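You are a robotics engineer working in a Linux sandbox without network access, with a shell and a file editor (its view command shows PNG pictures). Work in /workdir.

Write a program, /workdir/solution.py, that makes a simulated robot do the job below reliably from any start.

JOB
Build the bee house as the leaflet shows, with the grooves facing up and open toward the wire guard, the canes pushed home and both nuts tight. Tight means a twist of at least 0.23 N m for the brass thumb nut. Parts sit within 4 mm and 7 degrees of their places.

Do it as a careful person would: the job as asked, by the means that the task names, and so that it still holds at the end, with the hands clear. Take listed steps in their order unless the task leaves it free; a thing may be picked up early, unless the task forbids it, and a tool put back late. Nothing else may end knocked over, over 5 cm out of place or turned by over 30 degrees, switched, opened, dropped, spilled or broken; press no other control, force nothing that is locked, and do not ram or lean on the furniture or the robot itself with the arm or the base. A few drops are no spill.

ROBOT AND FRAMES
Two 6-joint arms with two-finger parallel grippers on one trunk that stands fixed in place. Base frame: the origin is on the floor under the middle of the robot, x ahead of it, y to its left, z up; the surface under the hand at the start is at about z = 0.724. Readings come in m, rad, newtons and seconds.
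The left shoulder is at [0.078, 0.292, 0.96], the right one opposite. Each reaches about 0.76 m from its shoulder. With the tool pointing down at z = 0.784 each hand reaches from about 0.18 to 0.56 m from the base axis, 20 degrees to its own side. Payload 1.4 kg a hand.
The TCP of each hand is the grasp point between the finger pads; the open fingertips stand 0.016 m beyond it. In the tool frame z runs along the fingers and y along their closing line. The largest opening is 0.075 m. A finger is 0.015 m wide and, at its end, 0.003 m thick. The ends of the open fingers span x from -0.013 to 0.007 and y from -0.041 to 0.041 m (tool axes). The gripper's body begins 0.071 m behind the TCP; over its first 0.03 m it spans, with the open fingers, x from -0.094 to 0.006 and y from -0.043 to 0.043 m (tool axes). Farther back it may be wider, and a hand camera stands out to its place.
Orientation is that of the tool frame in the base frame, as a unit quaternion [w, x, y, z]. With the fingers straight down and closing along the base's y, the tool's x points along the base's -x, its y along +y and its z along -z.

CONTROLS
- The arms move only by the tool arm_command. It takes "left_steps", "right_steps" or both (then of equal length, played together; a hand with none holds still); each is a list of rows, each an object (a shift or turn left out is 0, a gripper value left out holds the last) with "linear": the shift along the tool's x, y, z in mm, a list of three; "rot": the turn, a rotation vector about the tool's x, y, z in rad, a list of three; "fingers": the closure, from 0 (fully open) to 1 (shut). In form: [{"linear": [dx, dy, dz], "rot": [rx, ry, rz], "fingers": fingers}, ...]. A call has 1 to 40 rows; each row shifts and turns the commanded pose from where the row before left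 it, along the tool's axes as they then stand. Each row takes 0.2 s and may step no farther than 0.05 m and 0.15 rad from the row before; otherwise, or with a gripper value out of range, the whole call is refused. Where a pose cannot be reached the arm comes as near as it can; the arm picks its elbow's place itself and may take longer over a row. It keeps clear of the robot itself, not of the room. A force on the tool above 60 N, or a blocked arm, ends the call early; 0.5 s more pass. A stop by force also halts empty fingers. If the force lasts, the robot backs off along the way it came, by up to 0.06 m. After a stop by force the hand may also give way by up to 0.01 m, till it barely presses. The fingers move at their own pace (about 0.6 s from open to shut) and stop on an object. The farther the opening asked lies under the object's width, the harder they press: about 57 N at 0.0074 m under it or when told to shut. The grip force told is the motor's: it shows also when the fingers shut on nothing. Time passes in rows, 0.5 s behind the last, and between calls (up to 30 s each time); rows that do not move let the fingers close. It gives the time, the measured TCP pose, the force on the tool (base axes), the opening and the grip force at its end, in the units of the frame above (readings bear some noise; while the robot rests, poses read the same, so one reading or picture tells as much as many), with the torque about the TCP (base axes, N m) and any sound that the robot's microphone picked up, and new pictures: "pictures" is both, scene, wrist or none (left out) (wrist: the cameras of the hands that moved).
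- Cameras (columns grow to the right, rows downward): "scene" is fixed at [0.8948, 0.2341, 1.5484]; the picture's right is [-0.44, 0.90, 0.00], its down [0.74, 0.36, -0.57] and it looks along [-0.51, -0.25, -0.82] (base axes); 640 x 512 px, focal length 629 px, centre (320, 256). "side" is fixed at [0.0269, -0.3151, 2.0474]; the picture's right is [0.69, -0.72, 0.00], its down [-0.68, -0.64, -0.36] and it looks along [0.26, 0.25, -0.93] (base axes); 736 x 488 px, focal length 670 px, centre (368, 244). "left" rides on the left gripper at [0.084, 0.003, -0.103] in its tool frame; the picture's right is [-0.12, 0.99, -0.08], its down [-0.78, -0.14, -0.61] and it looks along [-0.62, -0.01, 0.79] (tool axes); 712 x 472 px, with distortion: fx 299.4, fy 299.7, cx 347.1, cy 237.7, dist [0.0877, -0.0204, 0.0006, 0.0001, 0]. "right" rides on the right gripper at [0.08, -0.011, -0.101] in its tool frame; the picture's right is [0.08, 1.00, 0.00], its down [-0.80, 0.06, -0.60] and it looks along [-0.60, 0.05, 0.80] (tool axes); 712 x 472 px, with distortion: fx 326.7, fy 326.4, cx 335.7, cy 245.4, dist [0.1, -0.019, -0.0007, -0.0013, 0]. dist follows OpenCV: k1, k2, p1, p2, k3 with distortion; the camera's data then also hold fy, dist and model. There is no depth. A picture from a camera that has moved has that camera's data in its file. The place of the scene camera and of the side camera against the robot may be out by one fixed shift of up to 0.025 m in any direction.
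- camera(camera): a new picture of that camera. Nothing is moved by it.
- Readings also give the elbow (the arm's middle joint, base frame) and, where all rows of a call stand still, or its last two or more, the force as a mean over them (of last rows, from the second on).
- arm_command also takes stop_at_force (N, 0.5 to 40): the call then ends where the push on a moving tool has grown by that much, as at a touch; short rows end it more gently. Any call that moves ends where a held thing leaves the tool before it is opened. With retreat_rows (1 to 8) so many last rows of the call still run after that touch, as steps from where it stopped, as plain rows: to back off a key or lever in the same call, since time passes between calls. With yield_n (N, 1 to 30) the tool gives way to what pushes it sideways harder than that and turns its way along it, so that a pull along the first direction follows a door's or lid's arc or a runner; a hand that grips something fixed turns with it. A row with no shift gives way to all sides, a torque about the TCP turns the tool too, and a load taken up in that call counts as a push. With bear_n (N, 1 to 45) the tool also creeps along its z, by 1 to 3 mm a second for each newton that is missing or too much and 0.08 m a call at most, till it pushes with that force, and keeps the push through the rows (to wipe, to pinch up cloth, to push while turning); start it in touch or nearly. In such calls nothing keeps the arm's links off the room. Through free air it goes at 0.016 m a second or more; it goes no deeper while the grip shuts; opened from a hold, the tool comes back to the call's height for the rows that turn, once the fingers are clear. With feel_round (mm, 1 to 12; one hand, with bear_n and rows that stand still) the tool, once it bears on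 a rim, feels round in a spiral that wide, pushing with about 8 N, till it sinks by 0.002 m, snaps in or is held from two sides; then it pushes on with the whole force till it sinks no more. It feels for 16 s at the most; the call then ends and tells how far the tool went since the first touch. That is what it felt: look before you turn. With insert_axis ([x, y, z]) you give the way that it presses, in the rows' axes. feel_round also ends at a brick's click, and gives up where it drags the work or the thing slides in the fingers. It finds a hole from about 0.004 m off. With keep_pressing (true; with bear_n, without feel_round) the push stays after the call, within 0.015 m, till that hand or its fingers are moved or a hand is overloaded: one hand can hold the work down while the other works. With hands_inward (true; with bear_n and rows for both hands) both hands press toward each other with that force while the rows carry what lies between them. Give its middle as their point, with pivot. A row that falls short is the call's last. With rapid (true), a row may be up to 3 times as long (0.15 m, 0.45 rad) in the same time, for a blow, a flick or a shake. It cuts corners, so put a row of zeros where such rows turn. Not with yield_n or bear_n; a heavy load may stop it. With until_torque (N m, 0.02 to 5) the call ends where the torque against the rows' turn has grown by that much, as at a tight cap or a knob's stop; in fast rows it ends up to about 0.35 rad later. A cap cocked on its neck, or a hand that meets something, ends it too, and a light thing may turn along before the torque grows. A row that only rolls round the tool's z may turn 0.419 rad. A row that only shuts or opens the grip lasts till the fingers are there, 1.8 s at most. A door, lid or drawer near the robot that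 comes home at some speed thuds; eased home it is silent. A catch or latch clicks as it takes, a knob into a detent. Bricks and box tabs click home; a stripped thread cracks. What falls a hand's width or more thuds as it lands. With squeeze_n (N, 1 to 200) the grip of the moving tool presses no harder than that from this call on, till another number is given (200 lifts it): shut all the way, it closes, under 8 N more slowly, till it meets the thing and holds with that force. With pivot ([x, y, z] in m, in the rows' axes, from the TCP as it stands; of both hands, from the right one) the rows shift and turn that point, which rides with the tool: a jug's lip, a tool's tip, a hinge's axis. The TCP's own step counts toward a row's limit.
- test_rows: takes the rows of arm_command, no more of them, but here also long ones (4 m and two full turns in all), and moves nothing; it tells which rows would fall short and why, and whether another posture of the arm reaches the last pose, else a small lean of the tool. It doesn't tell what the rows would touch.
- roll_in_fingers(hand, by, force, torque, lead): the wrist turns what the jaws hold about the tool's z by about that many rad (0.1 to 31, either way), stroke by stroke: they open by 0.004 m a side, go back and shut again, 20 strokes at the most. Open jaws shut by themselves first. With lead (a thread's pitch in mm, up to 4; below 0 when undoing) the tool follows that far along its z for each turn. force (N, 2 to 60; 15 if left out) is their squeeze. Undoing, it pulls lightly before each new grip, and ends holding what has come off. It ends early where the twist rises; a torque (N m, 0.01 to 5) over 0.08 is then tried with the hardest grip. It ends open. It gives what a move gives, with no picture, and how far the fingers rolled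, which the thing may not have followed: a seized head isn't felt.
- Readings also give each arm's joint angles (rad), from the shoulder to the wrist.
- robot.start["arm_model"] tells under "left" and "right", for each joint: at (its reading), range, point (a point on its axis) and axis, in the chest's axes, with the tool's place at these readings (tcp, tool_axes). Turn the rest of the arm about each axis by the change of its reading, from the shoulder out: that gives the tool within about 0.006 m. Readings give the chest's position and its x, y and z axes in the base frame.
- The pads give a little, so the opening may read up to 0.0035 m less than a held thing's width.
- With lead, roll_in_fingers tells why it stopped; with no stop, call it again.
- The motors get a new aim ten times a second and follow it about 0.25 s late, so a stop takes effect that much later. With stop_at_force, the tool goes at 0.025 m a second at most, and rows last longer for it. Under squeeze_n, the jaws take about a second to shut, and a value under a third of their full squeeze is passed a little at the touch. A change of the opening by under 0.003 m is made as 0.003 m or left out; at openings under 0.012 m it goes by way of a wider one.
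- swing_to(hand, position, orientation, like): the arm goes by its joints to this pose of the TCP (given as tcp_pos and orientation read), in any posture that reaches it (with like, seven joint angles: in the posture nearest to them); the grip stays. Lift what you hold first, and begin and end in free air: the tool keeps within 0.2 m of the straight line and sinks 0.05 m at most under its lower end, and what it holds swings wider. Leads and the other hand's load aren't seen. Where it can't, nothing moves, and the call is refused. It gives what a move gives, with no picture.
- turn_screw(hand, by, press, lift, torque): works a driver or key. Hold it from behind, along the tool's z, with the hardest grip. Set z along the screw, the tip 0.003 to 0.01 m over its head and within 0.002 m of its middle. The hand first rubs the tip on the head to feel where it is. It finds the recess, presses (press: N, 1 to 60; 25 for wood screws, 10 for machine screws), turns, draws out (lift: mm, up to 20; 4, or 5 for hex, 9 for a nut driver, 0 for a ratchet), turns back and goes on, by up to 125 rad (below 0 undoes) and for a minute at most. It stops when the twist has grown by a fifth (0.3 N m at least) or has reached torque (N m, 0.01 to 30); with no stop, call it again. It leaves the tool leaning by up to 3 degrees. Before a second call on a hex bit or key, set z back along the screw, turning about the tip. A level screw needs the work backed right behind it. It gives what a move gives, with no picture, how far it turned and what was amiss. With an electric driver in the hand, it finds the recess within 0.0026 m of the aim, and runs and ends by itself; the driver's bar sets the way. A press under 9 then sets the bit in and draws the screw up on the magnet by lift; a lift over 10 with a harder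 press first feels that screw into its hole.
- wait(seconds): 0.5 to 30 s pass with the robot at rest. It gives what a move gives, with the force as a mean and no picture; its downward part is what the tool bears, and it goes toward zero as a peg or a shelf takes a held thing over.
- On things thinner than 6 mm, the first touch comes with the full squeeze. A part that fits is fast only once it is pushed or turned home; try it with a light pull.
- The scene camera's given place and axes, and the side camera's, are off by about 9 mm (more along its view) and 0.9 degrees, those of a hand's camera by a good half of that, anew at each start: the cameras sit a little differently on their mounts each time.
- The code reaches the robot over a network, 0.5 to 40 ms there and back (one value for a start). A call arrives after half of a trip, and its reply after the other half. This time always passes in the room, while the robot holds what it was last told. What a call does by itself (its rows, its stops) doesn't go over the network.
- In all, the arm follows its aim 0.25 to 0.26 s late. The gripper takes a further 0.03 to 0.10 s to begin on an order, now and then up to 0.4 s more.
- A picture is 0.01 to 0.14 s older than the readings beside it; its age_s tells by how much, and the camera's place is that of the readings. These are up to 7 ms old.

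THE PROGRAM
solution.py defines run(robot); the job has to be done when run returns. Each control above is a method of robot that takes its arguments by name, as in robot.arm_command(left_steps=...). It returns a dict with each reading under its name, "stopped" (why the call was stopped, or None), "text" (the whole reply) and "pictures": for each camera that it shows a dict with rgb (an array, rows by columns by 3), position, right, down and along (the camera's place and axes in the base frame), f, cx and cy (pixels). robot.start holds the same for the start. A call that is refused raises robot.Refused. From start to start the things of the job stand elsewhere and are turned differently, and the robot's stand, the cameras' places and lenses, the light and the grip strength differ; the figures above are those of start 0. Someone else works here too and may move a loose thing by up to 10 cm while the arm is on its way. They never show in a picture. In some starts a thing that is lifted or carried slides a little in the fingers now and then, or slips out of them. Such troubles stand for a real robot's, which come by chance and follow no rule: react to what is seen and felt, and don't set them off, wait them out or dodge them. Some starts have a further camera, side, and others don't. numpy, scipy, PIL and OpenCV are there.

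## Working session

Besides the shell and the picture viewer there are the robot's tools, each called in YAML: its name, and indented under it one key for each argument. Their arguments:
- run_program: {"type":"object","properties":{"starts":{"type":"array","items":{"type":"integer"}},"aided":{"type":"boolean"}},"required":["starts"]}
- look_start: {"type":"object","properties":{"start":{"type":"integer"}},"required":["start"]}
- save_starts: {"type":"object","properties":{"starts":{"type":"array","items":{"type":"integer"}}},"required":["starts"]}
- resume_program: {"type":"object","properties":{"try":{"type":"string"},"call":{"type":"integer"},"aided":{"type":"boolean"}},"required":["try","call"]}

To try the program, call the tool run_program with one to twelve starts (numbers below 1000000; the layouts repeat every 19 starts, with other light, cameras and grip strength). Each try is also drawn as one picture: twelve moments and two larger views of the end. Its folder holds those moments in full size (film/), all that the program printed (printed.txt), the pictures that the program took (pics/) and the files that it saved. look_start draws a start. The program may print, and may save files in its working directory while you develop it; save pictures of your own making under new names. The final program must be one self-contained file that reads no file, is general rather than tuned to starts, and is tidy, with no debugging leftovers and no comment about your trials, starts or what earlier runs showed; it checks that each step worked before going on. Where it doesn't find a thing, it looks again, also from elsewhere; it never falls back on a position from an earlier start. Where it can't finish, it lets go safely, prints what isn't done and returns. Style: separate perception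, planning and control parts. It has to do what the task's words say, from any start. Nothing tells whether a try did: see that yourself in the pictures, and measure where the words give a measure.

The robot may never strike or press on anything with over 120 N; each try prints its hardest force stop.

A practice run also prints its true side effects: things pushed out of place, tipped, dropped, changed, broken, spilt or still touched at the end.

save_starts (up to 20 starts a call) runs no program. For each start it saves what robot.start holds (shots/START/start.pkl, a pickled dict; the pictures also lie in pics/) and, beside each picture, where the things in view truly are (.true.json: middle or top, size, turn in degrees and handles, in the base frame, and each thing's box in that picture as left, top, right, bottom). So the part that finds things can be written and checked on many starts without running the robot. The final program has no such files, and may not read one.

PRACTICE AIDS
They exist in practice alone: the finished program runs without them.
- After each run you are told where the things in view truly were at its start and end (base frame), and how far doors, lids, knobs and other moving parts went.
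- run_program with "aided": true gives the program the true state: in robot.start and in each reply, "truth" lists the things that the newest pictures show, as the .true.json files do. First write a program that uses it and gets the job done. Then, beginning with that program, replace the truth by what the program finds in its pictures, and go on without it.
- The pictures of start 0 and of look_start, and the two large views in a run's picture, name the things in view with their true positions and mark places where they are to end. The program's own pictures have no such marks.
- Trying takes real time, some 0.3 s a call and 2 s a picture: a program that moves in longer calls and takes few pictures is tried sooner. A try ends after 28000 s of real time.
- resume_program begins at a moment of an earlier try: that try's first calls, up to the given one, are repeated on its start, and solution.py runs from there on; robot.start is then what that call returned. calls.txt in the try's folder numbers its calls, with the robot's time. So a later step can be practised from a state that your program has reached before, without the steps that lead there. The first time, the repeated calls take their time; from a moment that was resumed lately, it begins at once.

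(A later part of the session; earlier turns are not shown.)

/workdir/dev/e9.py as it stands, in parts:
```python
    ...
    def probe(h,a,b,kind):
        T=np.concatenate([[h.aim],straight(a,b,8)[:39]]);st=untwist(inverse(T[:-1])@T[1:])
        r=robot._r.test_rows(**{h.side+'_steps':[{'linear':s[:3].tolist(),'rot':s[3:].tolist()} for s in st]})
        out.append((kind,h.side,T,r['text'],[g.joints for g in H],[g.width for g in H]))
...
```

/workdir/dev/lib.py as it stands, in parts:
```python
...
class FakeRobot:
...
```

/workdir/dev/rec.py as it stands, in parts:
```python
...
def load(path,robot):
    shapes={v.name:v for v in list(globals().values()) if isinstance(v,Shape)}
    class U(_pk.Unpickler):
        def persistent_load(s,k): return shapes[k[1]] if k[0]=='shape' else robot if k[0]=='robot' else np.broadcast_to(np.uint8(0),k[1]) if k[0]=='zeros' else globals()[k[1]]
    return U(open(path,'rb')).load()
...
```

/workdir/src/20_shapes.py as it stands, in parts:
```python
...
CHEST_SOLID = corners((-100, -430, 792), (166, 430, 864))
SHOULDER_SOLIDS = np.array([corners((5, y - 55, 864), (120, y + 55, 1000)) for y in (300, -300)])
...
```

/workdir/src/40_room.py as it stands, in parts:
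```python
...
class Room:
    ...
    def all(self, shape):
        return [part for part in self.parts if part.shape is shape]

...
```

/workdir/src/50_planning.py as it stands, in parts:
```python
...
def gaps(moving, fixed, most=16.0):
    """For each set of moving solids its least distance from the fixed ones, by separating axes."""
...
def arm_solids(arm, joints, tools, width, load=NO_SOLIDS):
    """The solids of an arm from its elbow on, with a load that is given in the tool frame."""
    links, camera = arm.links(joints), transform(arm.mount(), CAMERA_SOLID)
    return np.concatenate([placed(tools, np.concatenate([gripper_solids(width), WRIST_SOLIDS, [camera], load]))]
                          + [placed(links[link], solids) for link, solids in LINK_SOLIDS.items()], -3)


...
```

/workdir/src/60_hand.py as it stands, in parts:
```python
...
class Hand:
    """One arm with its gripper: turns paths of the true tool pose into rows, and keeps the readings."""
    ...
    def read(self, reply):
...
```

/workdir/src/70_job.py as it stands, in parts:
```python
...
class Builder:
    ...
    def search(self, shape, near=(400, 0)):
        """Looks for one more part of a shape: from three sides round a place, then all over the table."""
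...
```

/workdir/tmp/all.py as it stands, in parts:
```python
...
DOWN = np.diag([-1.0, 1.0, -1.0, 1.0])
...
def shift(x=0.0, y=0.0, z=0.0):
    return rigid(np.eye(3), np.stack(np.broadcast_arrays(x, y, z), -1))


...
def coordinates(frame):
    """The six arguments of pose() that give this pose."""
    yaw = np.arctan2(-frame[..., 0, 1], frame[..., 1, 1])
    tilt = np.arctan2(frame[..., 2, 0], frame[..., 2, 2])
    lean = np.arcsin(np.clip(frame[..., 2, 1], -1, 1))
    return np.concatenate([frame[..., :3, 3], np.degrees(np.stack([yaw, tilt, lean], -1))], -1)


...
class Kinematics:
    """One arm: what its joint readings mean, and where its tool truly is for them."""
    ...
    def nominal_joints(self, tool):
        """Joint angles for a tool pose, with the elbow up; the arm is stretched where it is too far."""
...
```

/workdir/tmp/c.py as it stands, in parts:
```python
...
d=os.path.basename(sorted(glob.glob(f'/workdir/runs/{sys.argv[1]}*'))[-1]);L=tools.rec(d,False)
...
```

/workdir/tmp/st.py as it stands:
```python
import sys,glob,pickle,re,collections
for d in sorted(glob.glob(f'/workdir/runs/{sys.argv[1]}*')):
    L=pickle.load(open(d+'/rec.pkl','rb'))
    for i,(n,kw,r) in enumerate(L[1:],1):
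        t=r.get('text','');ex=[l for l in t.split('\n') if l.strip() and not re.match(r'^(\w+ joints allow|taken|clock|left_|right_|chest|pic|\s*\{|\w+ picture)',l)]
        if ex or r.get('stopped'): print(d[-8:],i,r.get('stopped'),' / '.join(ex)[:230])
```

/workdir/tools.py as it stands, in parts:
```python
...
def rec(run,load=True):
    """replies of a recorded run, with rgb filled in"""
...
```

```bash
cd /workdir && cat src/70_job.py
```

```text
# =============================================================================
# Control: the job
# =============================================================================

SURVEY = {
    "left": [(290, 130, 930, 0, -15), (400, 150, 930, -10, 5), (290, 330, 930, 0, -20), (300, 250, 930, 55, 5),
             (440, 340, 930, 0, 0), (400, 330, 920, -60, 15), (300, 360, 930, -10, 20), (500, 300, 930, 0, 15)],
    "right": [(250, -240, 950, -50, 10), (250, -245, 930, 0, -12), (380, -170, 930, -10, 0), (330, -170, 920, 60, 10),
              (290, -70, 930, 0, -15), (400, -70, 930, 10, 10), (350, -100, 920, -45, 20), (300, -170, 930, 0, 20)],
}


def survey(robot, hands):
    """Views of the whole table from both hands."""
    views = [hand.view for hand in hands]
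    for places in zip(*(SURVEY[hand.side] for hand in hands)):
        rows = [hand.rows(hand.paced(hand.joints_for(straight(hand.pose, pose(*place) @ DOWN)), 230))
                for hand, place in zip(hands, places)]
        count = max(map(len, rows)) + 1
        reply = robot.arm_command(pictures="wrist", **{
            hand.side + "_steps": some + [{"linear": [0, 0, 0]}] * (count - len(some)) for hand, some in zip(hands, rows)})
        for hand in hands:
            hand.read(reply)
            views.append(View(hand.picture, hand.arm, hand.joints, hand.width))
    return views


class Builder:
    """Carries out the steps with both hands, looking before and after each."""

    PATIENCE, TIGHT = 7, 0.36

    def __init__(self, robot):
        self.robot = robot
        self.hands = [Hand(robot, side) for side in ("left", "right")]
        self.room = Room(survey(robot, self.hands))
        self.planner = Planner(self.room, self.hands)
        self.steps = leaflet_steps()

    @property
    def floor(self):
        return self.room.all(FLOOR)[0]

    def look(self, hands, doubts):
        """Corrects the hands, their loads and the parts in view by a picture from each hand."""
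        for hand in hands:
            picture = hand.picture or self.robot.camera(camera=hand.side)["pictures"][hand.side]
            hand.view = View(picture, hand.arm, hand.joints, hand.width, self.planner.other(hand).solids)
            hand.drift, hand.picture = np.eye(4), None
            if hand.held:
                hand.held.attach(hand.view)
        headings = {part: part.pose[:3, 0] for part in [*doubts, *(hand.held for hand in hands if hand.held)]}
        fit = self.room.observe([hand.view for hand in hands], doubts)
        for hand in hands:
            hand.drift = twist(untwist(hand.view.pose @ inverse(hand.arm.tool(hand.joints) @ hand.arm.mount())))
            if hand.held:
                hand.held.attach(hand)
        trace_look(self, hands, doubts, fit)
        for part, heading in headings.items():
            if dot(heading, part.pose[:3, 0]) < 0:
                raise Setback(f"the {part.shape.name} is the other way round")
        return fit

    def travel(self, hand, tool, width=None, picture=False):
        """Takes a hand to a pose by a free way; the other hand makes room if it has to."""
        near = self.planner.berth(hand, arm_solids(hand.arm, hand.arm.joints(tool), tool, OPEN, hand.load)[None])[0] < 30
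        way = None if near else self.planner.route(hand, tool, width or hand.width)
        if way is None:
            if tool is not self.planner.homes[hand]:
                self.park(self.planner.other(hand))
            way = self.planner.route(hand, tool, width or hand.width)
        if way is None:
            raise Setback(f"no free way for the {hand.side} hand")
        hand.fly(way, width, picture=picture)

    def park(self, hand):
        if norm((hand.pose - self.planner.homes[hand])[:3, 3]) > 20:
            self.travel(hand, self.planner.homes[hand])

    def watch(self, hand, point, parts, skip=0, height=70):
        """Brings a hand's camera to where it sees these parts; tells whether there is such a place."""
        for tool in self.planner.viewpoints(hand, point, parts, height)[skip:skip + 3]:
            if norm((tool - hand.pose)[:3, 3]) < 30 and np.trace(tool[:3, :3].T @ hand.pose[:3, :3]) > 2.95:
                return True
            if self.planner.route(hand, tool, hand.width) is not None:
                self.travel(hand, tool, None if hand.held else OPEN, picture=True)
                return True
        return False

    def search(self, shape, near=(400, 0)):
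        """Looks for one more part of a shape: from three sides round a place, then all over the table."""
        places = np.array(list(itertools.product((250, 450, 650), range(-480, 480, 190))))
        places = sorted(places[self.planner.inland(places) > -120], key=lambda place: norm(place - near))
        views = []
        for number, place in enumerate(np.array([near] * 3 + places)):
            ghosts = [Part(shape, pose(*place + offset, self.room.table)) for offset in itertools.product((-70, 0, 70), repeat=2)]
            for hand in sorted(self.hands, key=lambda hand: norm(hand.arm.base[:2] - place)):
                if not hand.held and self.watch(hand, ghosts[4].middle, ghosts, skip=6 * number * (number < 3), height=160):
                    self.look([hand], {})
                    views, area = views[-2:] + [hand.view], (place - 140, place + 140)
                    found = len(views) > 1 and self.room.detect_fallen(shape, views, *area)
                    if found := found or number > 1 and self.room.detect(shape, views, 1, *area):
                        self.room.resolve(found, views)
                        return found[0]
                    break
        raise Setback(f"no {shape.name} is to be seen")

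    def find_again(self, part):
        """Searches for a part that is not where it was; what it carries has gone with it."""
        family, parts, clutter = self.room.family(part), self.room.parts, self.room.clutter
        self.room.parts = [other for other in parts if other not in family]
        self.room.clutter = np.concatenate([clutter, solids_of(family)])
        try:
            found = self.search(assembly(part, family), part.middle[:2])
        finally:
            self.room.parts, self.room.clutter = parts, clutter
        part.pose, part.direction_proof, part.failed_grasps = found.pose, found.direction_proof, []

    def confirm(self, hand, part):
        """Looks at a resting part; if it is not where it was, it is searched for."""
        doubt = (1, 0.5, 0, 3, 0, 0.5) if part.parent else (15, 2, 0, 0, 0, 1) if part.shape is CANE else NUDGED
        if self.look([hand], {part: TUMBLED if part.face else doubt}).quality(part) < 0.5:
            self.relocate([hand], part.parent or part)

    def check_house(self, eyes, doubts=()):
        if self.look(eyes, {self.floor: NUDGED, **dict(doubts)}).quality(self.floor, unseen=1.0) < 0.5:
            self.relocate(eyes, self.floor)

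    def relocate(self, eyes, part):
        if self.look(eyes, {part: PUSHED}).quality(part) < 0.55:
            self.find_again(part)
            raise Setback(f"the {part.shape.name} has been moved")

    def grip(self, hand, part, grasp, skew=0):
        """Looks at a part from just above and shuts the fingers on it."""
        opening = opening_for(part.shape, skew)
        self.travel(hand, shift(z=42) @ part.pose @ grasp, opening, picture=True)
        self.confirm(hand, part)
        tool = part.pose @ grasp
        hand.glide(shift(z=30) @ tool, tool)
        trace("   at grip", (inverse(tool) @ hand.pose)[:3, 3])
        hand.set_width(0)
        trace("   width", hand.width)
        if not grasps_on(part.shape, part.face).holds(hand.width):
            part.failed_grasps.append(grasp)
            hand.set_width(opening)
            hand.glide(shift(z=42) @ tool)
            raise Setback(f"the grasp of the {part.shape.name} failed")

    def pick(self, hand, part, grasp, skew=0):
        self.grip(hand, part, grasp, skew)
        hand.held, hand.held_width, part.pose = part, hand.width, part.pose @ swivel(grasp, skew)
        part.attach(hand)
        part.local = shift(y=-transform(inverse(hand.pose), part.middle)[1]) @ part.local
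        unsure = bool(skew) or part.shape is BLOCK
        hand.glide(shift(z=100 if part.shape in WALLS else 35) @ hand.pose, speed=120, picture=unsure)
        if unsure:
            self.look([hand], {})

    def let_go(self, hand, parent, width, *way):
        hand.set_width(width)
        hand.held.attach(parent)
        hand.held = None
        hand.glide(*way, speed=140, picture=True)

    def put_down(self, hand, spot):
        part = hand.held
        self.travel(hand, shift(z=35) @ spot @ inverse(part.local), picture=True)
        self.look([hand], {})
        tool = spot @ inverse(part.local)
        hand.glide(shift(z=25) @ tool, shift(z=-1.5) @ tool)
        self.let_go(hand, None, GRASPS[part.shape].opening, shift(z=42) @ tool)
        part.pose = spot
        self.confirm(hand, part)

    def move(self, part, hand, grasp, spot):
        self.pick(hand, part, grasp)
        self.put_down(hand, spot)

    def shove(self, hand, part, touch, run_up, move):
        """Pushes a flat part over the table with the shut fingers."""
        self.travel(hand, shift(z=40) @ part.pose @ touch, 0, picture=True)
        self.confirm(hand, part)
        tool = part.pose @ touch
        hand.glide(shift(z=30) @ tool, tool)
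        hand.glide(move @ run_up @ tool, speed=60)
        part.pose = shift(*transform(hand.pose - run_up @ tool, 16 * Z)[:2]) @ part.pose
        trace("   slid", hand.force, coordinates(part.pose))
        hand.glide(part.pose @ touch, shift(z=40) @ part.pose @ touch, picture=True)
        self.relocate([hand], part)
        trace("   slid", coordinates(part.pose))

    def offset(self, part, goal):
        """How far a part is out of its seat along the way, and its miss across it (floor's axes)."""
        miss = (inverse(self.floor.pose) @ part.pose - goal.seat)[:3, 3]
        return miss @ goal.way_out, miss - (miss @ goal.way_out) * goal.way_out

    def tool_at(self, hand, goal, distance):
        return self.floor.pose @ goal.at(distance) @ inverse(hand.held.local)

    def pass_gate(self, hand, goal, gate, eyes):
        """Takes the held part through a gate; while it is held up, it is drawn back, looked at and tried again."""
        part = hand.held
        on_rod = part.shape not in (CANE, *WALLS)
        ends = np.outer([-1, 1], X * (ROD_X * (part.shape is not NUT) if on_rod else part.shape.bounds[1, 0]))

        def lag_behind(frame):
            return (transform(inverse(self.floor.pose) @ part.pose - frame, ends) @ goal.way_out).max()

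        for attempt in range(18 if on_rod else 7):
            if attempt == (1 if part.shape is CANE else 4):
                self.add_witness(eyes, part)
            doubts = {part: SLID_IN_HAND} if attempt and len(eyes) > 1 and part.shape not in (NUT, ROOF) else {}
            way = entry(goal, gate, unit(-part.local[0, :3] * [1, 1, 0]), attempt)
            if (attempt % 3 == 1 if on_rod else attempt) or (attempt == 0 and part.shape in (ROOF, NUT, *WALLS)):
                hand.glide(self.floor.pose @ shift(*7 * goal.way_out) @ way[0] @ inverse(part.local), picture=True)
                self.check_house(eyes, doubts)
                trace("   before", coordinates(inverse(self.floor.pose @ shift(*7 * goal.way_out) @ way[0]) @ part.pose))
                if lag_behind(way[0]) > 20:
                    break
            tools = self.floor.pose @ way @ inverse(part.local)
            hand.glide(shift(*rotate(self.floor.pose, 4 * goal.way_out)) @ tools[0], tools[0])
            if norm(hand.force) < 3:
                hand.trim()
            hand.play(hand.joints_for(tools), picture=not on_rod)
            if not on_rod:
                self.check_house(eyes)
            trace("   fed", attempt, lag_behind(way[-1]), self.offset(part, goal)[1], hand.force)
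            if lag_behind(way[-1]) < (6 if part.shape is CANE else 4.5):
                return
            hand.glide(shift(*rotate(self.floor.pose, 8 * goal.way_out)) @ hand.pose)
        hand.glide(self.tool_at(hand, goal, goal.clear))
        raise Setback(f"the {part.shape.name} does not go in")

    def add_witness(self, eyes, part):
        """Lets the other hand look on too, if it can."""
        other = self.planner.other(eyes[0])
        if other not in eyes and self.watch(other, (part.middle + self.floor.middle) / 2, [part, self.floor]):
            eyes.append(other)

    def push_home(self, goal):
        """Pushes a part into its seat with the shut fingers, and looks where it ends."""
        hand, tool = self.planner.push(goal.part, goal)

        def tool_at(distance):
            return self.floor.pose @ goal.at(distance) @ tool

        self.travel(hand, tool_at(max(goal.gap + 16, goal.slack + 10)), 0, picture=True)
        self.check_house([hand])
        hand.glide(tool_at(-10), speed=45, picture=True)
        goal.part.local = goal.seat
        self.check_house([hand])
        lag = max(transform(hand.pose - tool_at(0), 16 * Z) @ rotate(self.floor.pose, goal.way_out), 0)
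        trace("   pushed", transform(hand.pose - tool_at(0), 16 * Z), hand.force)
        goal.part.local = goal.at(lag)
        hand.glide(tool_at(lag + 22), picture=True)
        self.inspect([hand], goal, 0.2 if goal.shape in WALLS else 5)

    def inspect(self, eyes, goal, doubt):
        """Looks where a part sits that has been let go; along its way it may be off by the doubt."""
        part = goal.part
        fit = self.look(eyes, {self.floor: NUDGED, part: np.r_[np.where(goal.way_out, doubt, 1), 1, min(doubt, 3), 1]})
        trace("   placed", fit.quality(part), coordinates(inverse(goal.seat) @ part.local))
        if fit.quality(part, unseen=1.0) < 0.35:
            part.attach(None)
            goal.part = None
            self.find_again(part)
            raise Setback(f"the {part.shape.name} has not stayed in its place")

    def seat(self, goal):
        """Makes sure that a fitted part is home; if it will not go, it counts as loose again."""
        for limit in (2, 2.5, 3):
            if goal.gap > limit:
                self.push_home(goal)
        if goal.gap > 4:
            goal.part.attach(None)
            goal.part = None
            raise Setback(f"the {goal.shape.name} does not go home")

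    def fit(self, hand, goal):
        """Brings the held part into its seat and lets go of it."""
        part = hand.held
        risk = self.planner.fitting(hand, part, goal, inverse(part.local)[None])
        part.local = part.local @ inverse(alike_turns(part.shape)[risk.argmin()])
        self.travel(hand, self.tool_at(hand, goal, goal.clear), picture=True)
        eyes = [hand]
        if part.shape in (ROOF, NUT):
            self.add_witness(eyes, part)
        self.check_house(eyes)
        trace("   hover", coordinates(inverse(self.floor.pose @ goal.at(goal.clear)) @ part.pose), "grasp", coordinates(inverse(part.local) @ DOWN))
        for gate in goal.gates:
            self.pass_gate(hand, goal, gate, eyes)
        distance = self.planner.release_distance(hand, goal)
        distance = max(distance + 4, 40) if part.shape is CANE else distance - 0.5
        hand.glide(self.tool_at(hand, goal, distance))
        trace("   release", distance, *self.offset(part, goal), hand.force)
        away = shift(z=ROD_TOP + 35 - transform(inverse(self.floor.pose), hand.pose[:3, 3])[2]) @ hand.pose
        self.let_go(hand, self.floor, GRASPS[part.shape].width + 7, away)
        goal.part, part.local = part, goal.at(distance * (part.shape is CANE))
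        self.inspect(eyes, goal, 5 + goal.gap / 5)

    def bring_floor_near(self, place):
        """Clears a work place and slides the house toward it."""
        def near(aim):
            return norm((coordinates(self.floor.pose)[[0, 1, 3]] - aim) @ np.linalg.inv(WORK_SPREAD)) < 1.4

        for hand in self.hands:
            if hand.held:
                self.put_down(hand, self.planner.resting_place(hand))
        for nut in self.room.loose(NUT):
            if move := not nut.face and self.planner.clearing(nut):
                self.move(nut, *move)
        end = place
        for _ in range(6):
            if near(end):
                return
            frames, end = self.planner.floor_path(place)
            if near(end):
                return
            hand, grasp, count = self.planner.stroke(frames)
            trace("stroke", hand.side, coordinates(grasp @ DOWN), count)
            self.park(self.planner.other(hand))
            self.drag(hand, grasp, frames[1:count])

    def drag(self, hand, grasp, frames):
        """Slides the house along some poses, pushing on where its friction holds the soft arm back."""
        self.grip(hand, self.floor, grasp)
        self.floor.attach(hand)
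        tools, force = frames @ inverse(self.floor.local), np.zeros(3)
        try:
            hand.glide(*tools, speed=70)
            while norm(miss := transform(tools[-1] - hand.pose, 9 * Z) * [1, 1, 0]) > 6 and norm(force) < 9:
                trace("   dragged", hand.force, force, miss)
                force += unit(miss) * min(0.17 * norm(miss), 5)
                hand.glide(tools[-1], speed=50, force=force)
            trace("   dragged", hand.force, force, miss)
            hand.glide(hand.pose)
        finally:
            x, y, _, yaw = coordinates(self.floor.pose @ shift(z=70))[:4]
            self.floor.local, self.floor.parent = pose(x, y, frames[0, 2, 3], yaw), None
            hand.set_width(GRASPS[FLOOR].opening)
        hand.glide(shift(z=75) @ hand.pose, picture=True)
        self.relocate([hand], self.floor)
        trace("   floor", coordinates(self.floor.pose))

    def turn(self, hand, tools, firm):
        """Turns a nut by one stroke; tells the largest twist and the last pose that was reached.

        A firm stroke bears down, so that the house stays put, and goes in steps that shorten as the twist rises.
        """
        hand.set_width(0, squeeze_n=200 if firm else 15)
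        path, done, twists = hand.pressing(hand.joints_for(tools), -Z * (14 if firm else 3)), 0, [0.0]
        held = GRASPS[NUT].holds(hand.width)
        while held and done < len(path) - 1 and twists[-1] < self.TIGHT and np.sum(np.array(twists) > 0.2) < 7:
            count = len(path) if not firm else 3 if done and twists[-1] < 0.12 else 1
            start, done = done, min(done + count, len(path) - 1)
            hand.play(path[[start, *range(start, done + 1)]])
            twists.append(hand.torque)
            trace("   turned", firm, done, hand.torque, hand.force)
        hand.glide(hand.pose)
        hand.set_width(GRASPS[NUT].width + 11, squeeze_n=200)
        if not held:
            raise Setback("the grasp of the nut failed")
        return max(twists), done

    def tighten(self, nut):
        """Runs a nut down with a light grip, then turns it firmly until the wrist feels enough twist."""
        hand, stroke = self.planner.sweep(nut)
        self.park(self.planner.other(hand))
        self.travel(hand, shift(*nut.pose[:3, 3] + 40 * Z) @ stroke[0], GRASPS[NUT].opening, picture=True)
        self.check_house([hand])
        hand.glide(shift(*nut.pose[:3, 3] + 25 * Z) @ stroke[0], shift(*nut.pose[:3, 3]) @ stroke[0], picture=True)
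        slips, largest, firm = 0, 0.0, False
        for turns in np.arange(0, 12, len(stroke) / 50):
            self.check_house([hand], {nut: ON_THREAD})
            gap, tools = nut.local[2, 3] - WALL_TOP - ROOF.level, shift(*nut.pose[:3, 3]) @ stroke
            trace("  nut", hand.side, len(stroke), gap, (hand.pose - tools[0])[:3, 3], coordinates(self.floor.pose)[[0, 1, 3]])
            firm = firm or gap < 1 or largest > 0.1 or turns > 4.5
            largest, done = self.turn(hand, tools, firm)
            slips += firm and largest > 0.8 * self.TIGHT
            if firm and largest >= self.TIGHT or slips == 2:
                hand.glide(shift(z=26) @ hand.pose)
                return
            hand.play(hand.joints_for(tools[done::-1]), picture=True)
        raise Setback("the nut does not get tight")

    def take_next(self, goals):
        """Takes up a part for one of these goals, or first sets it upright or brings it within reach."""
        for part in self.room.parts:
            if part.face and not part.parent:
                return self.move(part, *self.planner.righting(part))
        cost, _, part, hand, grasp = self.planner.choose(goals)
        trace("PLAN", part.shape.name, hand.side, cost, coordinates(part.pose)[[0, 1, 3]], coordinates(grasp @ DOWN)[[0, 3, 4]])
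        risk = self.planner.taking(hand, part, part.pose, grasp[None])[0] if cost < np.inf else cost
        if risk > 7 and part.shape in FLAT_PARTS:
            remedies = {self.pick: self.planner.skewed_grasp(part), self.shove: self.planner.shove(part)}
            remedy, (effort, helper, *plan) = min(remedies.items(), key=lambda item: item[1][0])
            if effort < risk:
                trace("slide", remedy.__name__, risk, effort, helper.side, plan[-1][:2, 3] if len(plan) > 2 else plan[-1], coordinates(part.pose @ plan[0] @ DOWN))
                return remedy(helper, part, *plan)
        if cost == np.inf:
            if part in self.room.astray:
                self.find_again(part)
            raise Setback(f"the {part.shape.name} is out of reach")
        self.pick(hand, part, grasp)

    def advance(self, goals):
        """Reaches one of these goals and takes it off the list."""
        for _ in range(12):
            for goal in goals:
                if goal.part:
                    self.seat(goal)
                    return goals.remove(goal)
            hand = next((hand for hand in self.hands if hand.held), None)
            if not hand:
                self.take_next(goals)
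                continue
            goal, spot = self.planner.destination(hand, goals)
            if spot is None:
                self.fit(hand, goal)
            else:
                self.put_down(hand, spot)
        raise Setback(f"no grasp suits the {goals[0].shape.name}")

    def take_stock(self):
        """Searches for what has slipped out of a hand or has not been seen yet."""
        for hand in self.hands:
            if hand.held and hand.width < hand.held_width / 2:
                part, hand.held = hand.held, None
                part.attach(None)
                self.find_again(part)
        while missing := self.room.missing():
            self.search(missing[0])

    def persist(self, task, *arguments):
        """Carries out a task, trying it again after a setback."""
        for self.planner.setbacks in range(self.PATIENCE + 1):
            save(self)
            try:
                self.take_stock()
                return task(*arguments)
            except (Setback, self.robot.Refused) as setback:
                trace("SETBACK", setback)
                if self.planner.setbacks == self.PATIENCE:
                    raise Setback(setback) from None

    def build(self):
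        for goals in filter(None, self.steps):
            if goals[0].shape in WORK_PLACES:
                self.persist(self.bring_floor_near, WORK_PLACES[goals[0].shape])
            while goals:
                self.persist(self.advance, goals)
        nuts = self.room.all(NUT)
        for nut in nuts + nuts[:1]:
            self.persist(self.tighten, nut)

    def withdraw(self):
        """Sets down what the hands still hold and takes them clear."""
        for hand in self.hands:
            with contextlib.suppress(Setback):
                if hand.held:
                    self.put_down(hand, self.planner.resting_place(hand))
            with contextlib.suppress(Setback):
                if hand.held:
                    hand.glide(shift(z=self.room.table - hand.held.solids[..., 2].min()) @ hand.pose, stop_at_force=6)
            with contextlib.suppress(Setback):
                if hand.held:
                    self.let_go(hand, None, GRASPS[hand.held.shape].opening, shift(z=60) @ hand.pose)
                self.park(hand)


def run(robot):
    builder = Builder(robot)
    try:
        builder.build()
        print("The bee house is built and both nuts are tight.")
    except Setback as setback:
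        left = [f"fitting a {goal.shape.name}" for goals in builder.steps for goal in goals] + ["tightening the nuts"]
        print(f"Stopped because {setback}. Not done: {', '.join(dict.fromkeys(left))}.")
    builder.withdraw()
```

```bash
cd /workdir && cat src/60_hand.py; python3 tmp/st.py 057 | grep -i body | head -20; cat tmp/c.py
```

```text
# =============================================================================
# Control: the hands
# =============================================================================

class Hand:
    """One arm with its gripper: turns paths of the true tool pose into rows, and keeps the readings."""

    FRICTION = np.array([0.003, 0.007, 0.002, 0.0005, 0.0035, 0.002])
    STIFFNESS = np.array([80.0, 80, 80, 10, 10, 10])

    def __init__(self, robot, side):
        self.robot, self.side = robot, side
        self.arm = Kinematics(side)
        self.held, self.held_width, self.drift = None, 0.0, np.eye(4)
        self.lead = np.zeros(6)
        self.read(robot.start)
        self.aim = self.wanted = self.reading
        self.arm.bracket = inverse(self.reading) @ camera_pose(robot.start["pictures"][side])
        self.view = View(robot.start["pictures"][side], self.arm, self.joints, self.width)

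    def read(self, reply):
        side = self.side
        turn = Rotation.from_quat(reply[side + "_orientation"], scalar_first=True)
        self.reading = rigid(turn.as_matrix(), 1000 * np.array(reply[side + "_tcp_pos"]))
        self.joints = self.arm.nominal_joints(self.reading)
        self.width = 1000 * reply[side + "_width"]
        self.force, self.torque = np.array(reply[side + "_force"]), reply[side + "_wrist_torque"][2]
        self.picture = (reply.get("pictures") or {}).get(side)
        self.stopped = reply.get("stopped") or "hand out of reach" in reply.get("text", "")
        if self.stopped:
            self.aim = self.reading

    @property
    def pose(self):
        return self.drift @ self.arm.tool(self.joints)

    @property
    def load(self):
        return placed(self.held.local, self.held.shape.solids) if self.held else NO_SOLIDS

    @property
    def solids(self):
        return arm_solids(self.arm, self.joints, self.pose, self.width)

    def joints_for(self, tools):
        return self.arm.joints(inverse(self.drift) @ tools)

    def paced(self, joints, speed):
        """A path of joint angles cut into the steps of single rows, with a gentle start and end."""
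        tools = self.arm.nominal_tool(joints)
        steps = untwist(inverse(tools[:-1]) @ tools[1:])
        distance = np.r_[0, np.cumsum(np.maximum(norm(steps[:, :3]), 330 * norm(steps[:, 3:])) + 1e-6)]
        clock = np.linspace(0, 1, int(7.5 * distance[-1] / speed) + 3)
        eased = distance[-1] * clock ** 2 * (3 - 2 * clock)
        return np.column_stack([np.interp(eased, distance, angles) for angles in joints.T])

    def pressing(self, joints, force):
        """The aims for the soft joints at which the fingertips push with a force."""
        return joints + self.arm.torques(joints, force) / self.STIFFNESS

    def rows(self, path):
        """Rows along a path of joint angles, leading each joint by what its friction and the load hold back."""
        rows, self.wanted = [], self.arm.nominal_tool(path[-1])
        for before, after in itertools.pairwise(self.pressing(path, Z * (self.held.shape.weight if self.held else 0))):
            self.lead = np.clip(self.lead + 4 * (after - before), -self.FRICTION, self.FRICTION)
            target = self.arm.nominal_tool(after + self.lead)
            step = untwist(inverse(self.aim) @ target)
            count = int(max(norm(step[:3]) / 49, norm(step[3:]) / 0.148)) + 1
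            for aim in self.aim @ twist(np.outer(np.arange(1, count + 1) / count, step)):
                step = untwist(inverse(self.aim) @ aim)
                rows.append({"linear": step[:3].tolist(), "rot": step[3:].tolist()})
                self.aim = twist(untwist(aim))
        return rows

    def command(self, rows, picture=False, **options):
        for start in range(0, len(rows), 40):
            last = start + 40 >= len(rows)
            self.read(self.robot.arm_command(**{self.side + "_steps": rows[start:start + 40]},
                                             pictures="wrist" if picture and last else "none", **options))
            if self.stopped:
                raise Setback(f"the {self.side} hand was held up")

    def play(self, joints, speed=None, width=None, **options):
        """Moves along a path of joint angles; without a speed, each of its steps takes one row."""
        rows = self.rows(self.paced(joints, speed) if speed else joints) + [{"linear": [0, 0, 0]}]
        if width is not None:
            rows[0]["fingers"] = 1 - width / OPEN
        self.command(rows, **options)

    def trim(self):
        """Learns from how far off the hand has come to rest after a move through free air."""
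        miss = untwist(inverse(self.wanted) @ self.reading)
        self.aim = self.aim @ twist(miss * np.clip(norm(miss[:3]) / 10, 0.35, 1))
        trace("    trim", self.side[0], (self.reading - self.wanted)[:3, 3], np.degrees(miss[3:]))

    def fly(self, joints, width, **options):
        self.drift = np.eye(4)
        self.play(joints, 220, width, **options)
        self.trim()

    def glide(self, *tools, speed=80, force=(0, 0, 0), **options):
        """Moves the tool along straight lines through these poses, pushing on what it touches with a force."""
        way = np.concatenate([straight(*pair) for pair in itertools.pairwise([self.pose, *tools])])
        self.play(np.r_[[self.joints], self.pressing(self.joints_for(way), force)], speed, **options)

    def set_width(self, width, **options):
        self.command([{"fingers": float(np.clip(1 - width / OPEN, 0, 1))}], **options)
start113 53 None right hand out of reach, approached as far as the arm can: row 19 (row 19: the arm would meet the robot's body; short by 0.012 m and 0.0 rad)
start113 55 None right hand out of reach, approached as far as the arm can: row 2 (row 2: the arm would meet the robot's body; short by 0.004 m and 0.0 rad)
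start113 56 None right hand out of reach, approached as far as the arm can: row 6 (row 6: the arm would meet the robot's body; short by 0.018 m and 0.0 rad)
start113 57 None right hand out of reach, approached as far as the arm can: row 5 (row 5: the arm would meet the robot's body; short by 0.019 m and 0.0 rad)
start113 59 None right hand out of reach, approached as far as the arm can: row 1 (row 1: the arm would meet the robot's body; short by 0.006 m and 0.0 rad)
start113 60 None right hand out of reach, approached as far as the arm can: row 1 (row 1: the arm would meet the robot's body; short by 0.013 m and 0.0 rad)
start113 61 None right hand out of reach, approached as far as the arm can: row 5 (row 5: the arm would meet the robot's body; short by 0.016 m and 0.0 rad)
start113 62 None right hand out of reach, approached as far as the arm can: row 5 (row 5: the arm would meet the robot's body; short by 0.003 m and 0.0 rad)
start113 63 None right hand out of reach, approached as far as the arm can: row 1 (row 1: the arm would meet the robot's body; short by 0.007 m and 0.0 rad)
start117 369 None right hand out of reach, approached as far as the arm can: row 19 (row 19: the arm would meet the robot's body; short by 0.007 m and 0.0 rad)
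import sys,glob,os,tools,numpy as np
d=os.path.basename(sorted(glob.glob(f'/workdir/runs/{sys.argv[1]}*'))[-1]);L=tools.rec(d,False)
for i in range(int(sys.argv[2]),int(sys.argv[3])+1):
    n,kw,r=L[i];s=[k[:-6] for k in kw if k.endswith('_steps')]
    if not s: print(i,n);continue
    s=s[0];print(i,s[0],len(kw[s+'_steps']),r['clock'],(np.array(r[s+'_tcp_pos'])*1000).round(1).tolist(),r[s+'_force'],r[s+'_wrist_torque'],r[s+'_width'],r[s+'_joint angles'] if len(sys.argv)>4 else '',[l[:200] for l in r['text'].split('\n') if not l.startswith(('left_','left joints','right joints','right_','chest','clock'))])
```

```bash
cd /workdir && ./py tmp/c.py 057_start113 51 57 j; cat > tmp/pr2.py <<'E'
exec(open('dev/lib.py').read())
import re,collections
out=pickle.load(open('runs/058_start113/probe.pkl','rb'))
body=np.concatenate([SHOULDER_SOLIDS,[CHEST_SOLID]])
rows=[]
for side,P,t,b in out:
    m=re.search(r'\(row (\d+): ([^;]*); short by ([\d.]+)',t)
    if m and 'body' not in m.group(2): continue
    a=Kinematics(side);a.errors=a.errors*0;a.bracket=b
    k=int(m.group(1)) if m else len(P)-1
    if k<12: continue
    T=P[k]
    if m: T=shift(1000*float(m.group(3)))@T
    S=arm_solids(a,a.nominal_joints(T),T,75)
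    g=np.array([[gaps(s[None,None],f[None],80.)[0] for f in body] for s in S])
    i,j=np.unravel_index(g.argmin(),g.shape)
    rows.append((bool(m),i,j,g.min(),*coordinates(T@DOWN)[:5]))
rows=np.array(rows)
for key in sorted(set(map(tuple,rows[:,:3]))):
    r=rows[(rows[:,:3]==key).all(1)]
    print(key,len(r),np.percentile(r[:,3],[0,10,50,90,100]))
for run,idx in (('057_start113',(53,55,56,57,59,60)),('057_start117',(369,))):
    L=tools.rec(run);R=FakeRobot(L[0][2]);h=Hand(R,'right');h.arm.errors=h.arm.errors*0
    for i in idx:
        h.read(L[i][2]);S=arm_solids(h.arm,h.joints,h.reading,h.width)
        g=np.array([[gaps(s[None,None],f[None],80.)[0] for f in body] for s in S])
        print(i,coordinates(h.reading@DOWN),h.joints,h.width,g.min(1))
E
./py tmp/pr2.py
```

```text
51 l 8 165.3 [526.4, 4.5, 880.0] [0.8, -0.6, 0.7] [-0.03, 0.02, 0.01] 0.052 [0.665, 0.831, 0.0, 1.131, 0.675, 2.082, 0.757] []
52 l 20 170.4 [233.0, 339.3, 989.6] [0.3, -0.3, 0.6] [0.03, 0.04, 0.01] 0.052 [-0.188, -0.194, 0.0, 1.962, 1.375, 1.567, -0.157] []
53 r 22 175.0 [315.8, 83.7, 812.2] [-1.0, -2.7, 1.2] [-0.01, -0.01, 0.0] 0.058 [1.082, 0.67, 0.0, 1.644, 0.478, 2.039, 0.853] ["right hand out of reach, approached as far as the arm can: row 19 (row 19: the arm would meet the robot's body; short by 0.012 m and 0.0 rad)"]
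54 r 6 177.1 [316.6, 84.2, 785.5] [-0.2, 0.5, 0.7] [-0.02, 0.02, 0.02] 0.058 [1.08, 0.726, 0.0, 1.667, 0.401, 2.037, 0.852] []
55 r 6 178.2 [315.9, 84.1, 772.7] [-0.2, -0.6, 0.3] [-0.01, -0.02, 0.03] 0.058 [1.08, 0.754, 0.0, 1.676, 0.367, 2.037, 0.853] ["right hand out of reach, approached as far as the arm can: row 2 (row 2: the arm would meet the robot's body; short by 0.004 m and 0.0 rad)"]
56 r 8 180.2 [316.3, 82.8, 810.4] [-0.5, -0.2, 1.0] [0.02, 0.0, 0.0] 0.058 [1.082, 0.675, 0.0, 1.642, 0.48, 2.047, 0.869] ["right hand out of reach, approached as far as the arm can: row 6 (row 6: the arm would meet the robot's body; short by 0.018 m and 0.0 rad)"]
57 r 7 182.1 [315.8, 84.1, 811.5] [0.2, 0.2, 0.6] [-0.04, -0.03, -0.01] 0.058 [1.08, 0.677, 0.0, 1.632, 0.49, 2.037, 0.857] ["right hand out of reach, approached as far as the arm can: row 5 (row 5: the arm would meet the robot's body; short by 0.019 m and 0.0 rad)"]
(np.float64(0.0), np.float64(0.0), np.float64(2.0)) 1 [-0.68 -0.68 -0.68 -0.68 -0.68]
(np.float64(0.0), np.float64(2.0), np.float64(1.0)) 1 [-19.2 -19.2 -19.2 -19.2 -19.2]
(np.float64(0.0), np.float64(7.0), np.float64(2.0)) 1 [-9.33 -9.33 -9.33 -9.33 -9.33]
(np.float64(0.0), np.float64(9.0), np.float64(1.0)) 1 [-12.99 -12.99 -12.99 -12.99 -12.99]
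(np.float64(0.0), np.float64(9.0), np.float64(2.0)) 9 [-23.74 -22.07 -16.34  -2.3   -1.49]
(np.float64(0.0), np.float64(10.0), np.float64(2.0)) 4 [-20.74 -19.69 -16.92 -14.91 -14.19]
(np.float64(0.0), np.float64(11.0), np.float64(0.0)) 3 [-22.66 -22.52 -21.95 -21.93 -21.93]
(np.float64(0.0), np.float64(11.0), np.float64(1.0)) 4 [-23.52 -23.31 -19.65  -9.42  -6.4 ]
(np.float64(0.0), np.float64(11.0), np.float64(2.0)) 46 [-22.3  -20.34 -14.08  -2.18  -0.03]
(np.float64(0.0), np.float64(12.0), np.float64(1.0)) 3 [-22.04 -21.69 -20.28 -18.22 -17.7 ]
(np.float64(0.0), np.float64(13.0), np.float64(2.0)) 2 [-23.18 -22.37 -19.1  -15.84 -15.02]
(np.float64(1.0), np.float64(0.0), np.float64(0.0)) 1 [-8.92 -8.92 -8.92 -8.92 -8.92]
(np.float64(1.0), np.float64(0.0), np.float64(2.0)) 18 [-8.71 -8.58 -6.32 -2.77 -0.86]
(np.float64(1.0), np.float64(1.0), np.float64(2.0)) 34 [-16.07  -7.59  -5.42  -3.25  -1.1 ]
(np.float64(1.0), np.float64(2.0), np.float64(0.0)) 1 [-9.09 -9.09 -9.09 -9.09 -9.09]
(np.float64(1.0), np.float64(2.0), np.float64(2.0)) 20 [-8.96 -8.85 -6.2  -0.91  0.81]
(np.float64(1.0), np.float64(3.0), np.float64(2.0)) 21 [-8.3  -7.67 -4.56 -2.78 -2.43]
(np.float64(1.0), np.float64(4.0), np.float64(1.0)) 1 [-6.03 -6.03 -6.03 -6.03 -6.03]
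(np.float64(1.0), np.float64(4.0), np.float64(2.0)) 25 [-12.06  -8.    -6.7   -4.56  -2.49]
(np.float64(1.0), np.float64(5.0), np.float64(2.0)) 30 [-16.8  -11.51  -6.96  -5.08  -3.36]
(np.float64(1.0), np.float64(6.0), np.float64(0.0)) 1 [-11.25 -11.25 -11.25 -11.25 -11.25]
(np.float64(1.0), np.float64(6.0), np.float64(1.0)) 1 [-16.98 -16.98 -16.98 -16.98 -16.98]
(np.float64(1.0), np.float64(6.0), np.float64(2.0)) 36 [-17.83 -13.48  -6.79  -1.34   0.74]
(np.float64(1.0), np.float64(7.0), np.float64(2.0)) 17 [-17.4  -16.32  -7.2   -3.96  -2.2 ]
(np.float64(1.0), np.float64(8.0), np.float64(2.0)) 3 [-11.91 -10.94  -7.08  -5.08  -4.58]
(np.float64(1.0), np.float64(9.0), np.float64(0.0)) 1 [-15.95 -15.95 -15.95 -15.95 -15.95]
(np.float64(1.0), np.float64(9.0), np.float64(2.0)) 21 [-18.93 -17.64 -16.22  -7.32   0.57]
(np.float64(1.0), np.float64(11.0), np.float64(0.0)) 3 [-16.95 -16.6  -15.22  -6.6   -4.44]
(np.float64(1.0), np.float64(11.0), np.float64(1.0)) 6 [-17.76 -17.47 -16.71 -11.43  -6.95]
(np.float64(1.0), np.float64(11.0), np.float64(2.0)) 65 [-18.75 -17.65 -15.74  -7.89  -4.27]
(np.float64(1.0), np.float64(12.0), np.float64(0.0)) 1 [-17.91 -17.91 -17.91 -17.91 -17.91]
(np.float64(1.0), np.float64(12.0), np.float64(1.0)) 2 [-19.39 -18.96 -17.25 -15.54 -15.11]
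53 [315.8   83.7  812.2    7.77  33.01  -1.23] [1.08 0.67 1.64 0.48 2.04 0.86] 58.0 [80.   80.   80.   80.   80.   80.   80.   80.   80.   11.33 80.   -9.07 80.   70.52 80.  ]
55 [315.9   84.1  772.7    7.96  32.85  -1.39] [1.08 0.75 1.68 0.37 2.04 0.85] 58.0 [80.   80.   80.   80.   80.   80.   80.   80.   80.   -3.89 66.87 -8.85 80.   50.03 80.  ]
56 [316.3   82.8  810.4    6.93  33.09  -1.22] [1.08 0.68 1.64 0.48 2.05 0.87] 58.0 [80.   80.   80.   80.   80.   80.   80.   80.   80.   10.57 80.   -8.73 80.   68.76 80.  ]
57 [315.8   84.1  811.5    7.82  32.63  -1.45] [1.08 0.68 1.63 0.49 2.04 0.86] 58.0 [80.   80.   80.   80.   80.   80.   80.   80.   80.   11.71 80.   -8.83 80.   70.31 80.  ]
59 [315.6   82.9  784.3    7.49  33.    -1.38] [1.08 0.73 1.67 0.4  2.04 0.86] 58.0 [80.   80.   80.   80.   80.   80.   80.   80.   80.   -4.03 72.66 -9.32 80.   51.13 80.  ]
60 [315.9   82.7  784.4    7.49  33.    -1.38] [1.08 0.73 1.67 0.4  2.04 0.86] 58.0 [80.   80.   80.   80.   80.   80.   80.   80.   80.   -3.73 72.96 -9.02 80.   51.47 80.  ]
369 [224.   -60.2  810.4   69.22  -0.11  -1.17] [ 1.01  0.43  2.02  0.69  1.59 -0.2 ] 39.6 [28.82 16.12 11.36 11.23 73.79 73.23 73.03 73.03 15.57 52.28 45.92 39.34 80.   80.   77.65]
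```

```bash
cd /workdir && ./tr 057_start113 | tail -32 | cut -c1-220; cat > tmp/pr3.py <<'E'
exec(open('dev/lib.py').read())
import sys
fs=sorted(glob.glob('runs/057_start113/state*.pkl'));print(fs)
E
./py tmp/pr3.py; cat dev/e12.py; grep -n "def resumed" -A22 rec.py; cat dry; cat dev/dry.py 2>/dev/null | head -120
```

```text
44    hover [0.81 0.93 -2.1 -0.25 -0.11 -0.14] grasp [-5.9 -0.56 19.5 0.23 40.5 -0.42]
45     trim l [-0.68 0.09 0.40] [0.04 -0.07 0.04]
46    fed 0 1.62 [0.06 0.03 0.00] [0.30 -0.20 0.20]
47     trim l [0.29 -0.16 2.0] [0.33 -0.39 -0.31]
48    fed 0 1.23 [-0.16 -0.02 0.00] [0.70 0.40 -0.40]
49    release -0.50 1.06 [0.43 -0.47 0.00] [4.0 -2.2 -0.10]
51     worth 3085.07
51     look l [0.61 -0.12 -0.94] *flor:0.87/305 *paay:0.79/186 daay:0.92/241 roof:0.88/167 shll:0.81/35
51    placed 0.79 [-0.93 0.03 0.22 -0.20 -0.11 -0.26]
51 PLAN dark tray right 4.86 [288.9 71.0 3.2] [31.5 -0.00 30.0]
52     trim l [1.8 1.4 2.1] [-0.37 -0.60 -0.19]
53 SETBACK the right hand was held up
53 PLAN dark tray right 5.70 [288.9 71.0 3.2] [31.5 -0.00 30.0]
54     trim r [-0.63 -0.24 -1.9] [0.10 0.38 -0.17]
54     worth 3979.68
54     look r [-0.11 -0.02 0.31] *daay:0.88/278 cack:0.91/149 daay:0.90/203 flor:0.83/214 roof:0.80/197
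55 SETBACK the right hand was held up
55 PLAN dark tray right 6.41 [288.5 71.4 3.0] [31.5 -0.00 30.0]
56 SETBACK the right hand was held up
56 PLAN dark tray right 6.37 [288.5 71.4 3.0] [31.5 -0.00 30.0]
57 SETBACK the right hand was held up
57 PLAN dark tray right 5.21 [288.5 71.4 3.0] [31.5 -0.00 30.0]
58     trim r [-1.2 -1.7 -3.3] [0.35 0.07 -0.12]
58     worth 3987.00
58     look r [0.25 -0.34 0.26] *daay:0.89/280 cack:0.90/144 flor:0.82/212 daay:0.89/194 roof:0.82/206
59 SETBACK the right hand was held up
59 PLAN dark tray right 5.73 [288.3 71.4 3.0] [31.5 -0.00 30.0]
60 SETBACK the right hand was held up
60 PLAN dark tray right 6.74 [288.3 71.4 3.0] [31.5 -0.00 30.0]
61 SETBACK the right hand was held up
61 PLAN dark tray right 6.32 [288.3 71.4 3.0] [31.5 -0.00 30.0]
62 SETBACK the right hand was held up
['runs/057_start113/state20.pkl', 'runs/057_start113/state24.pkl', 'runs/057_start113/state38.pkl', 'runs/057_start113/state51.pkl', 'runs/057_start113/state53.pkl', 'runs/057_start113/state55.pkl', 'runs/057_start113/state56.pkl', 'runs/057_start113/state57.pkl', 'runs/057_start113/state59.pkl', 'runs/057_start113/state60.pkl', 'runs/057_start113/state61.pkl', 'runs/057_start113/state8.pkl']
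def main(robot):
    b=resumed(robot,('052_start85',66));goals=[g for g in b.steps if g][0]
    try:
        b.take_next(goals)
    except Setback as e: trace('SETBACK',e)
#!/bin/bash
cd /workdir; export OMP_NUM_THREADS=1 OPENBLAS_NUM_THREADS=1
echo "$@" | tr ' ' '\n' | xargs -P2 -n1 ./py dev/dry.py > tmp/dry.txt 2>&1; sort -n tmp/dry.txt | uniq | cut -c1-260 | tail -40
exec(open('dev/lib.py').read())
import traceback
def save(b): pass
class FR:
    class Refused(Exception): pass
    def __init__(s,b): s.b=b;s.aim={h.side:h.reading for h in b.hands};s.w={h.side:75. for h in b.hands};s.n=0;s.want=0;s.tq=0
    def arm_command(s,**kw):
        s.n+=1;r={}
        for h in s.b.hands:
            k=h.side
            for row in kw.get(k+'_steps',[]):
                s.aim[k]=s.aim[k]@twist(np.r_[row.get('linear',[0,0,0]),row.get('rot',[0,0,0])].astype(float))
                if 'fingers' in row: s.w[k]=max(75*(1-row['fingers']),s.want)
            q=h.arm.nominal_joints(s.aim[k])-h.lead
            if h.held: q=q-(h.pressing(q,Z*h.held.shape.weight)-q)
            T=h.arm.nominal_tool(np.clip(q,h.arm.LOW,h.arm.HIGH))
            r.update({k+'_orientation':Rotation.from_matrix(T[:3,:3]).as_quat(scalar_first=True),k+'_tcp_pos':T[:3,3]/1000,k+'_width':s.w[k]/1000,k+'_force':[0,0,0],k+'_wrist_torque':[0,0,s.tq]})
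        return r
class FF:
    def quality(s,p,unseen=0): return .85
class Dry(Builder):
    def look(s,hands,doubts):
        for h in hands: h.view.pose=h.pose@h.arm.mount()
        for p,d in doubts.items():
            p.direction_proof=9
            if p.shape is NUT and d is ON_THREAD: p.local=shift(z=-min(3,p.local[2,3]-114))@p.local
            elif not p.parent: p.local=p.local@pose(*s.rng.normal(size=2)*.7,0,s.rng.normal()*.3)
        return FF()
    def grip(s,h,p,g,k=0):
        s.robot.want=grasps_on(p.shape,p.face).width-1
        try: super().grip(h,p,g,k)
        finally: s.robot.want=0
    def pick(s,h,p,g,k=0):
        super().pick(h,p,g,k);p.local=p.local@pose(*s.rng.normal(size=6)*((1.5,.3,1,.5,1,.5) if p.shape is not NUT else (.5,.5,1,0,0,0)))
    def turn(s,h,t,firm):
        s.robot.want=22;s.robot.tq=.4
        try: return super().turn(h,t,firm)
        finally: s.robot.want=0
    def bring_floor_near(s,place):
        super().bring_floor_near(place);s.floor.local=shift(*s.rng.normal(size=2)*(8,2))@s.floor.local@pose(yaw=s.rng.normal()*2);OUT.append('@%d,%d,%d'%tuple(coordinates(s.floor.pose)[[0,1,3]]))
    def search(s,shape,near=None): s.room.parts.append(Part(shape,pose(*HIDDEN[:2],s.room.table,HIDDEN[2])));return s.room.parts[-1]
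def trace(*a):
    k=a[0].strip()
    if k=='PLAN': OUT.append(''.join(x[0] for x in a[1].split()).upper()+a[2][0]+(f'({a[3]:.0f})' if a[3]>6 else ''))
    elif k=='SETBACK': OUT.append('!!'+str(a[1]))
    elif k=='clearing' and a[1]: OUT.append(f'clear{a[2]:.0f}')
    elif k in('slide','stroke'): OUT.append(k if k=='stroke' else f'{a[1]}{a[3]:.0f}')
    elif k=='floor path' and a[3]<0: OUT.append(f'gap{a[3]:.0f}')
    elif k=='nut' and OUT[-1]!=f'n{a[1][0]}{a[2]}': OUT.append(f'n{a[1][0]}{a[2]}')
if __name__=='__main__':
  for arg in sys.argv[1:]:
    s=int(arg)%19;b=loadb(f'tmp/b{s}.pkl');b.__class__=Dry;b.rng=np.random.default_rng(int(arg));b.planner.chance=np.random.default_rng(int(arg));b.robot=FR(b);b.steps=leaflet_steps();b.planner.ground=Planner(b.room,b.hands).ground;OUT=[];t=time.time()
    if s==11: u=[u for u in truth(11) if 'dark' in u['name'] and u['centre'][1]<-.4][0];HIDDEN=(u['centre'][0]*1000-17,u['centre'][1]*1000+2,u['yaw']+90)
    for h in b.hands: h.robot=b.robot;h.aim=h.reading
    try: b.build();b.withdraw();res='OK'
    except Setback as e:
        res='FAIL';src=open('dev/rec.py').read();_pk=pickle;Rec=FR;exec(src[src.index('class _P('):src.index('def save(')]);b.__class__=Builder;_P(open(f'tmp/f{s}.pkl','wb')).dump(b)
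    except Exception: res='CRASH '+traceback.format_exc(-2)
    print(arg,res,b.robot.n,f'{time.time()-t:.0f}s',' '.join(k+(f'x{n}' if n>1 else '') for k,n in ((k,len(list(g))) for k,g in itertools.groupby(OUT))),flush=True)grep: rec.py: No such file or directory
```

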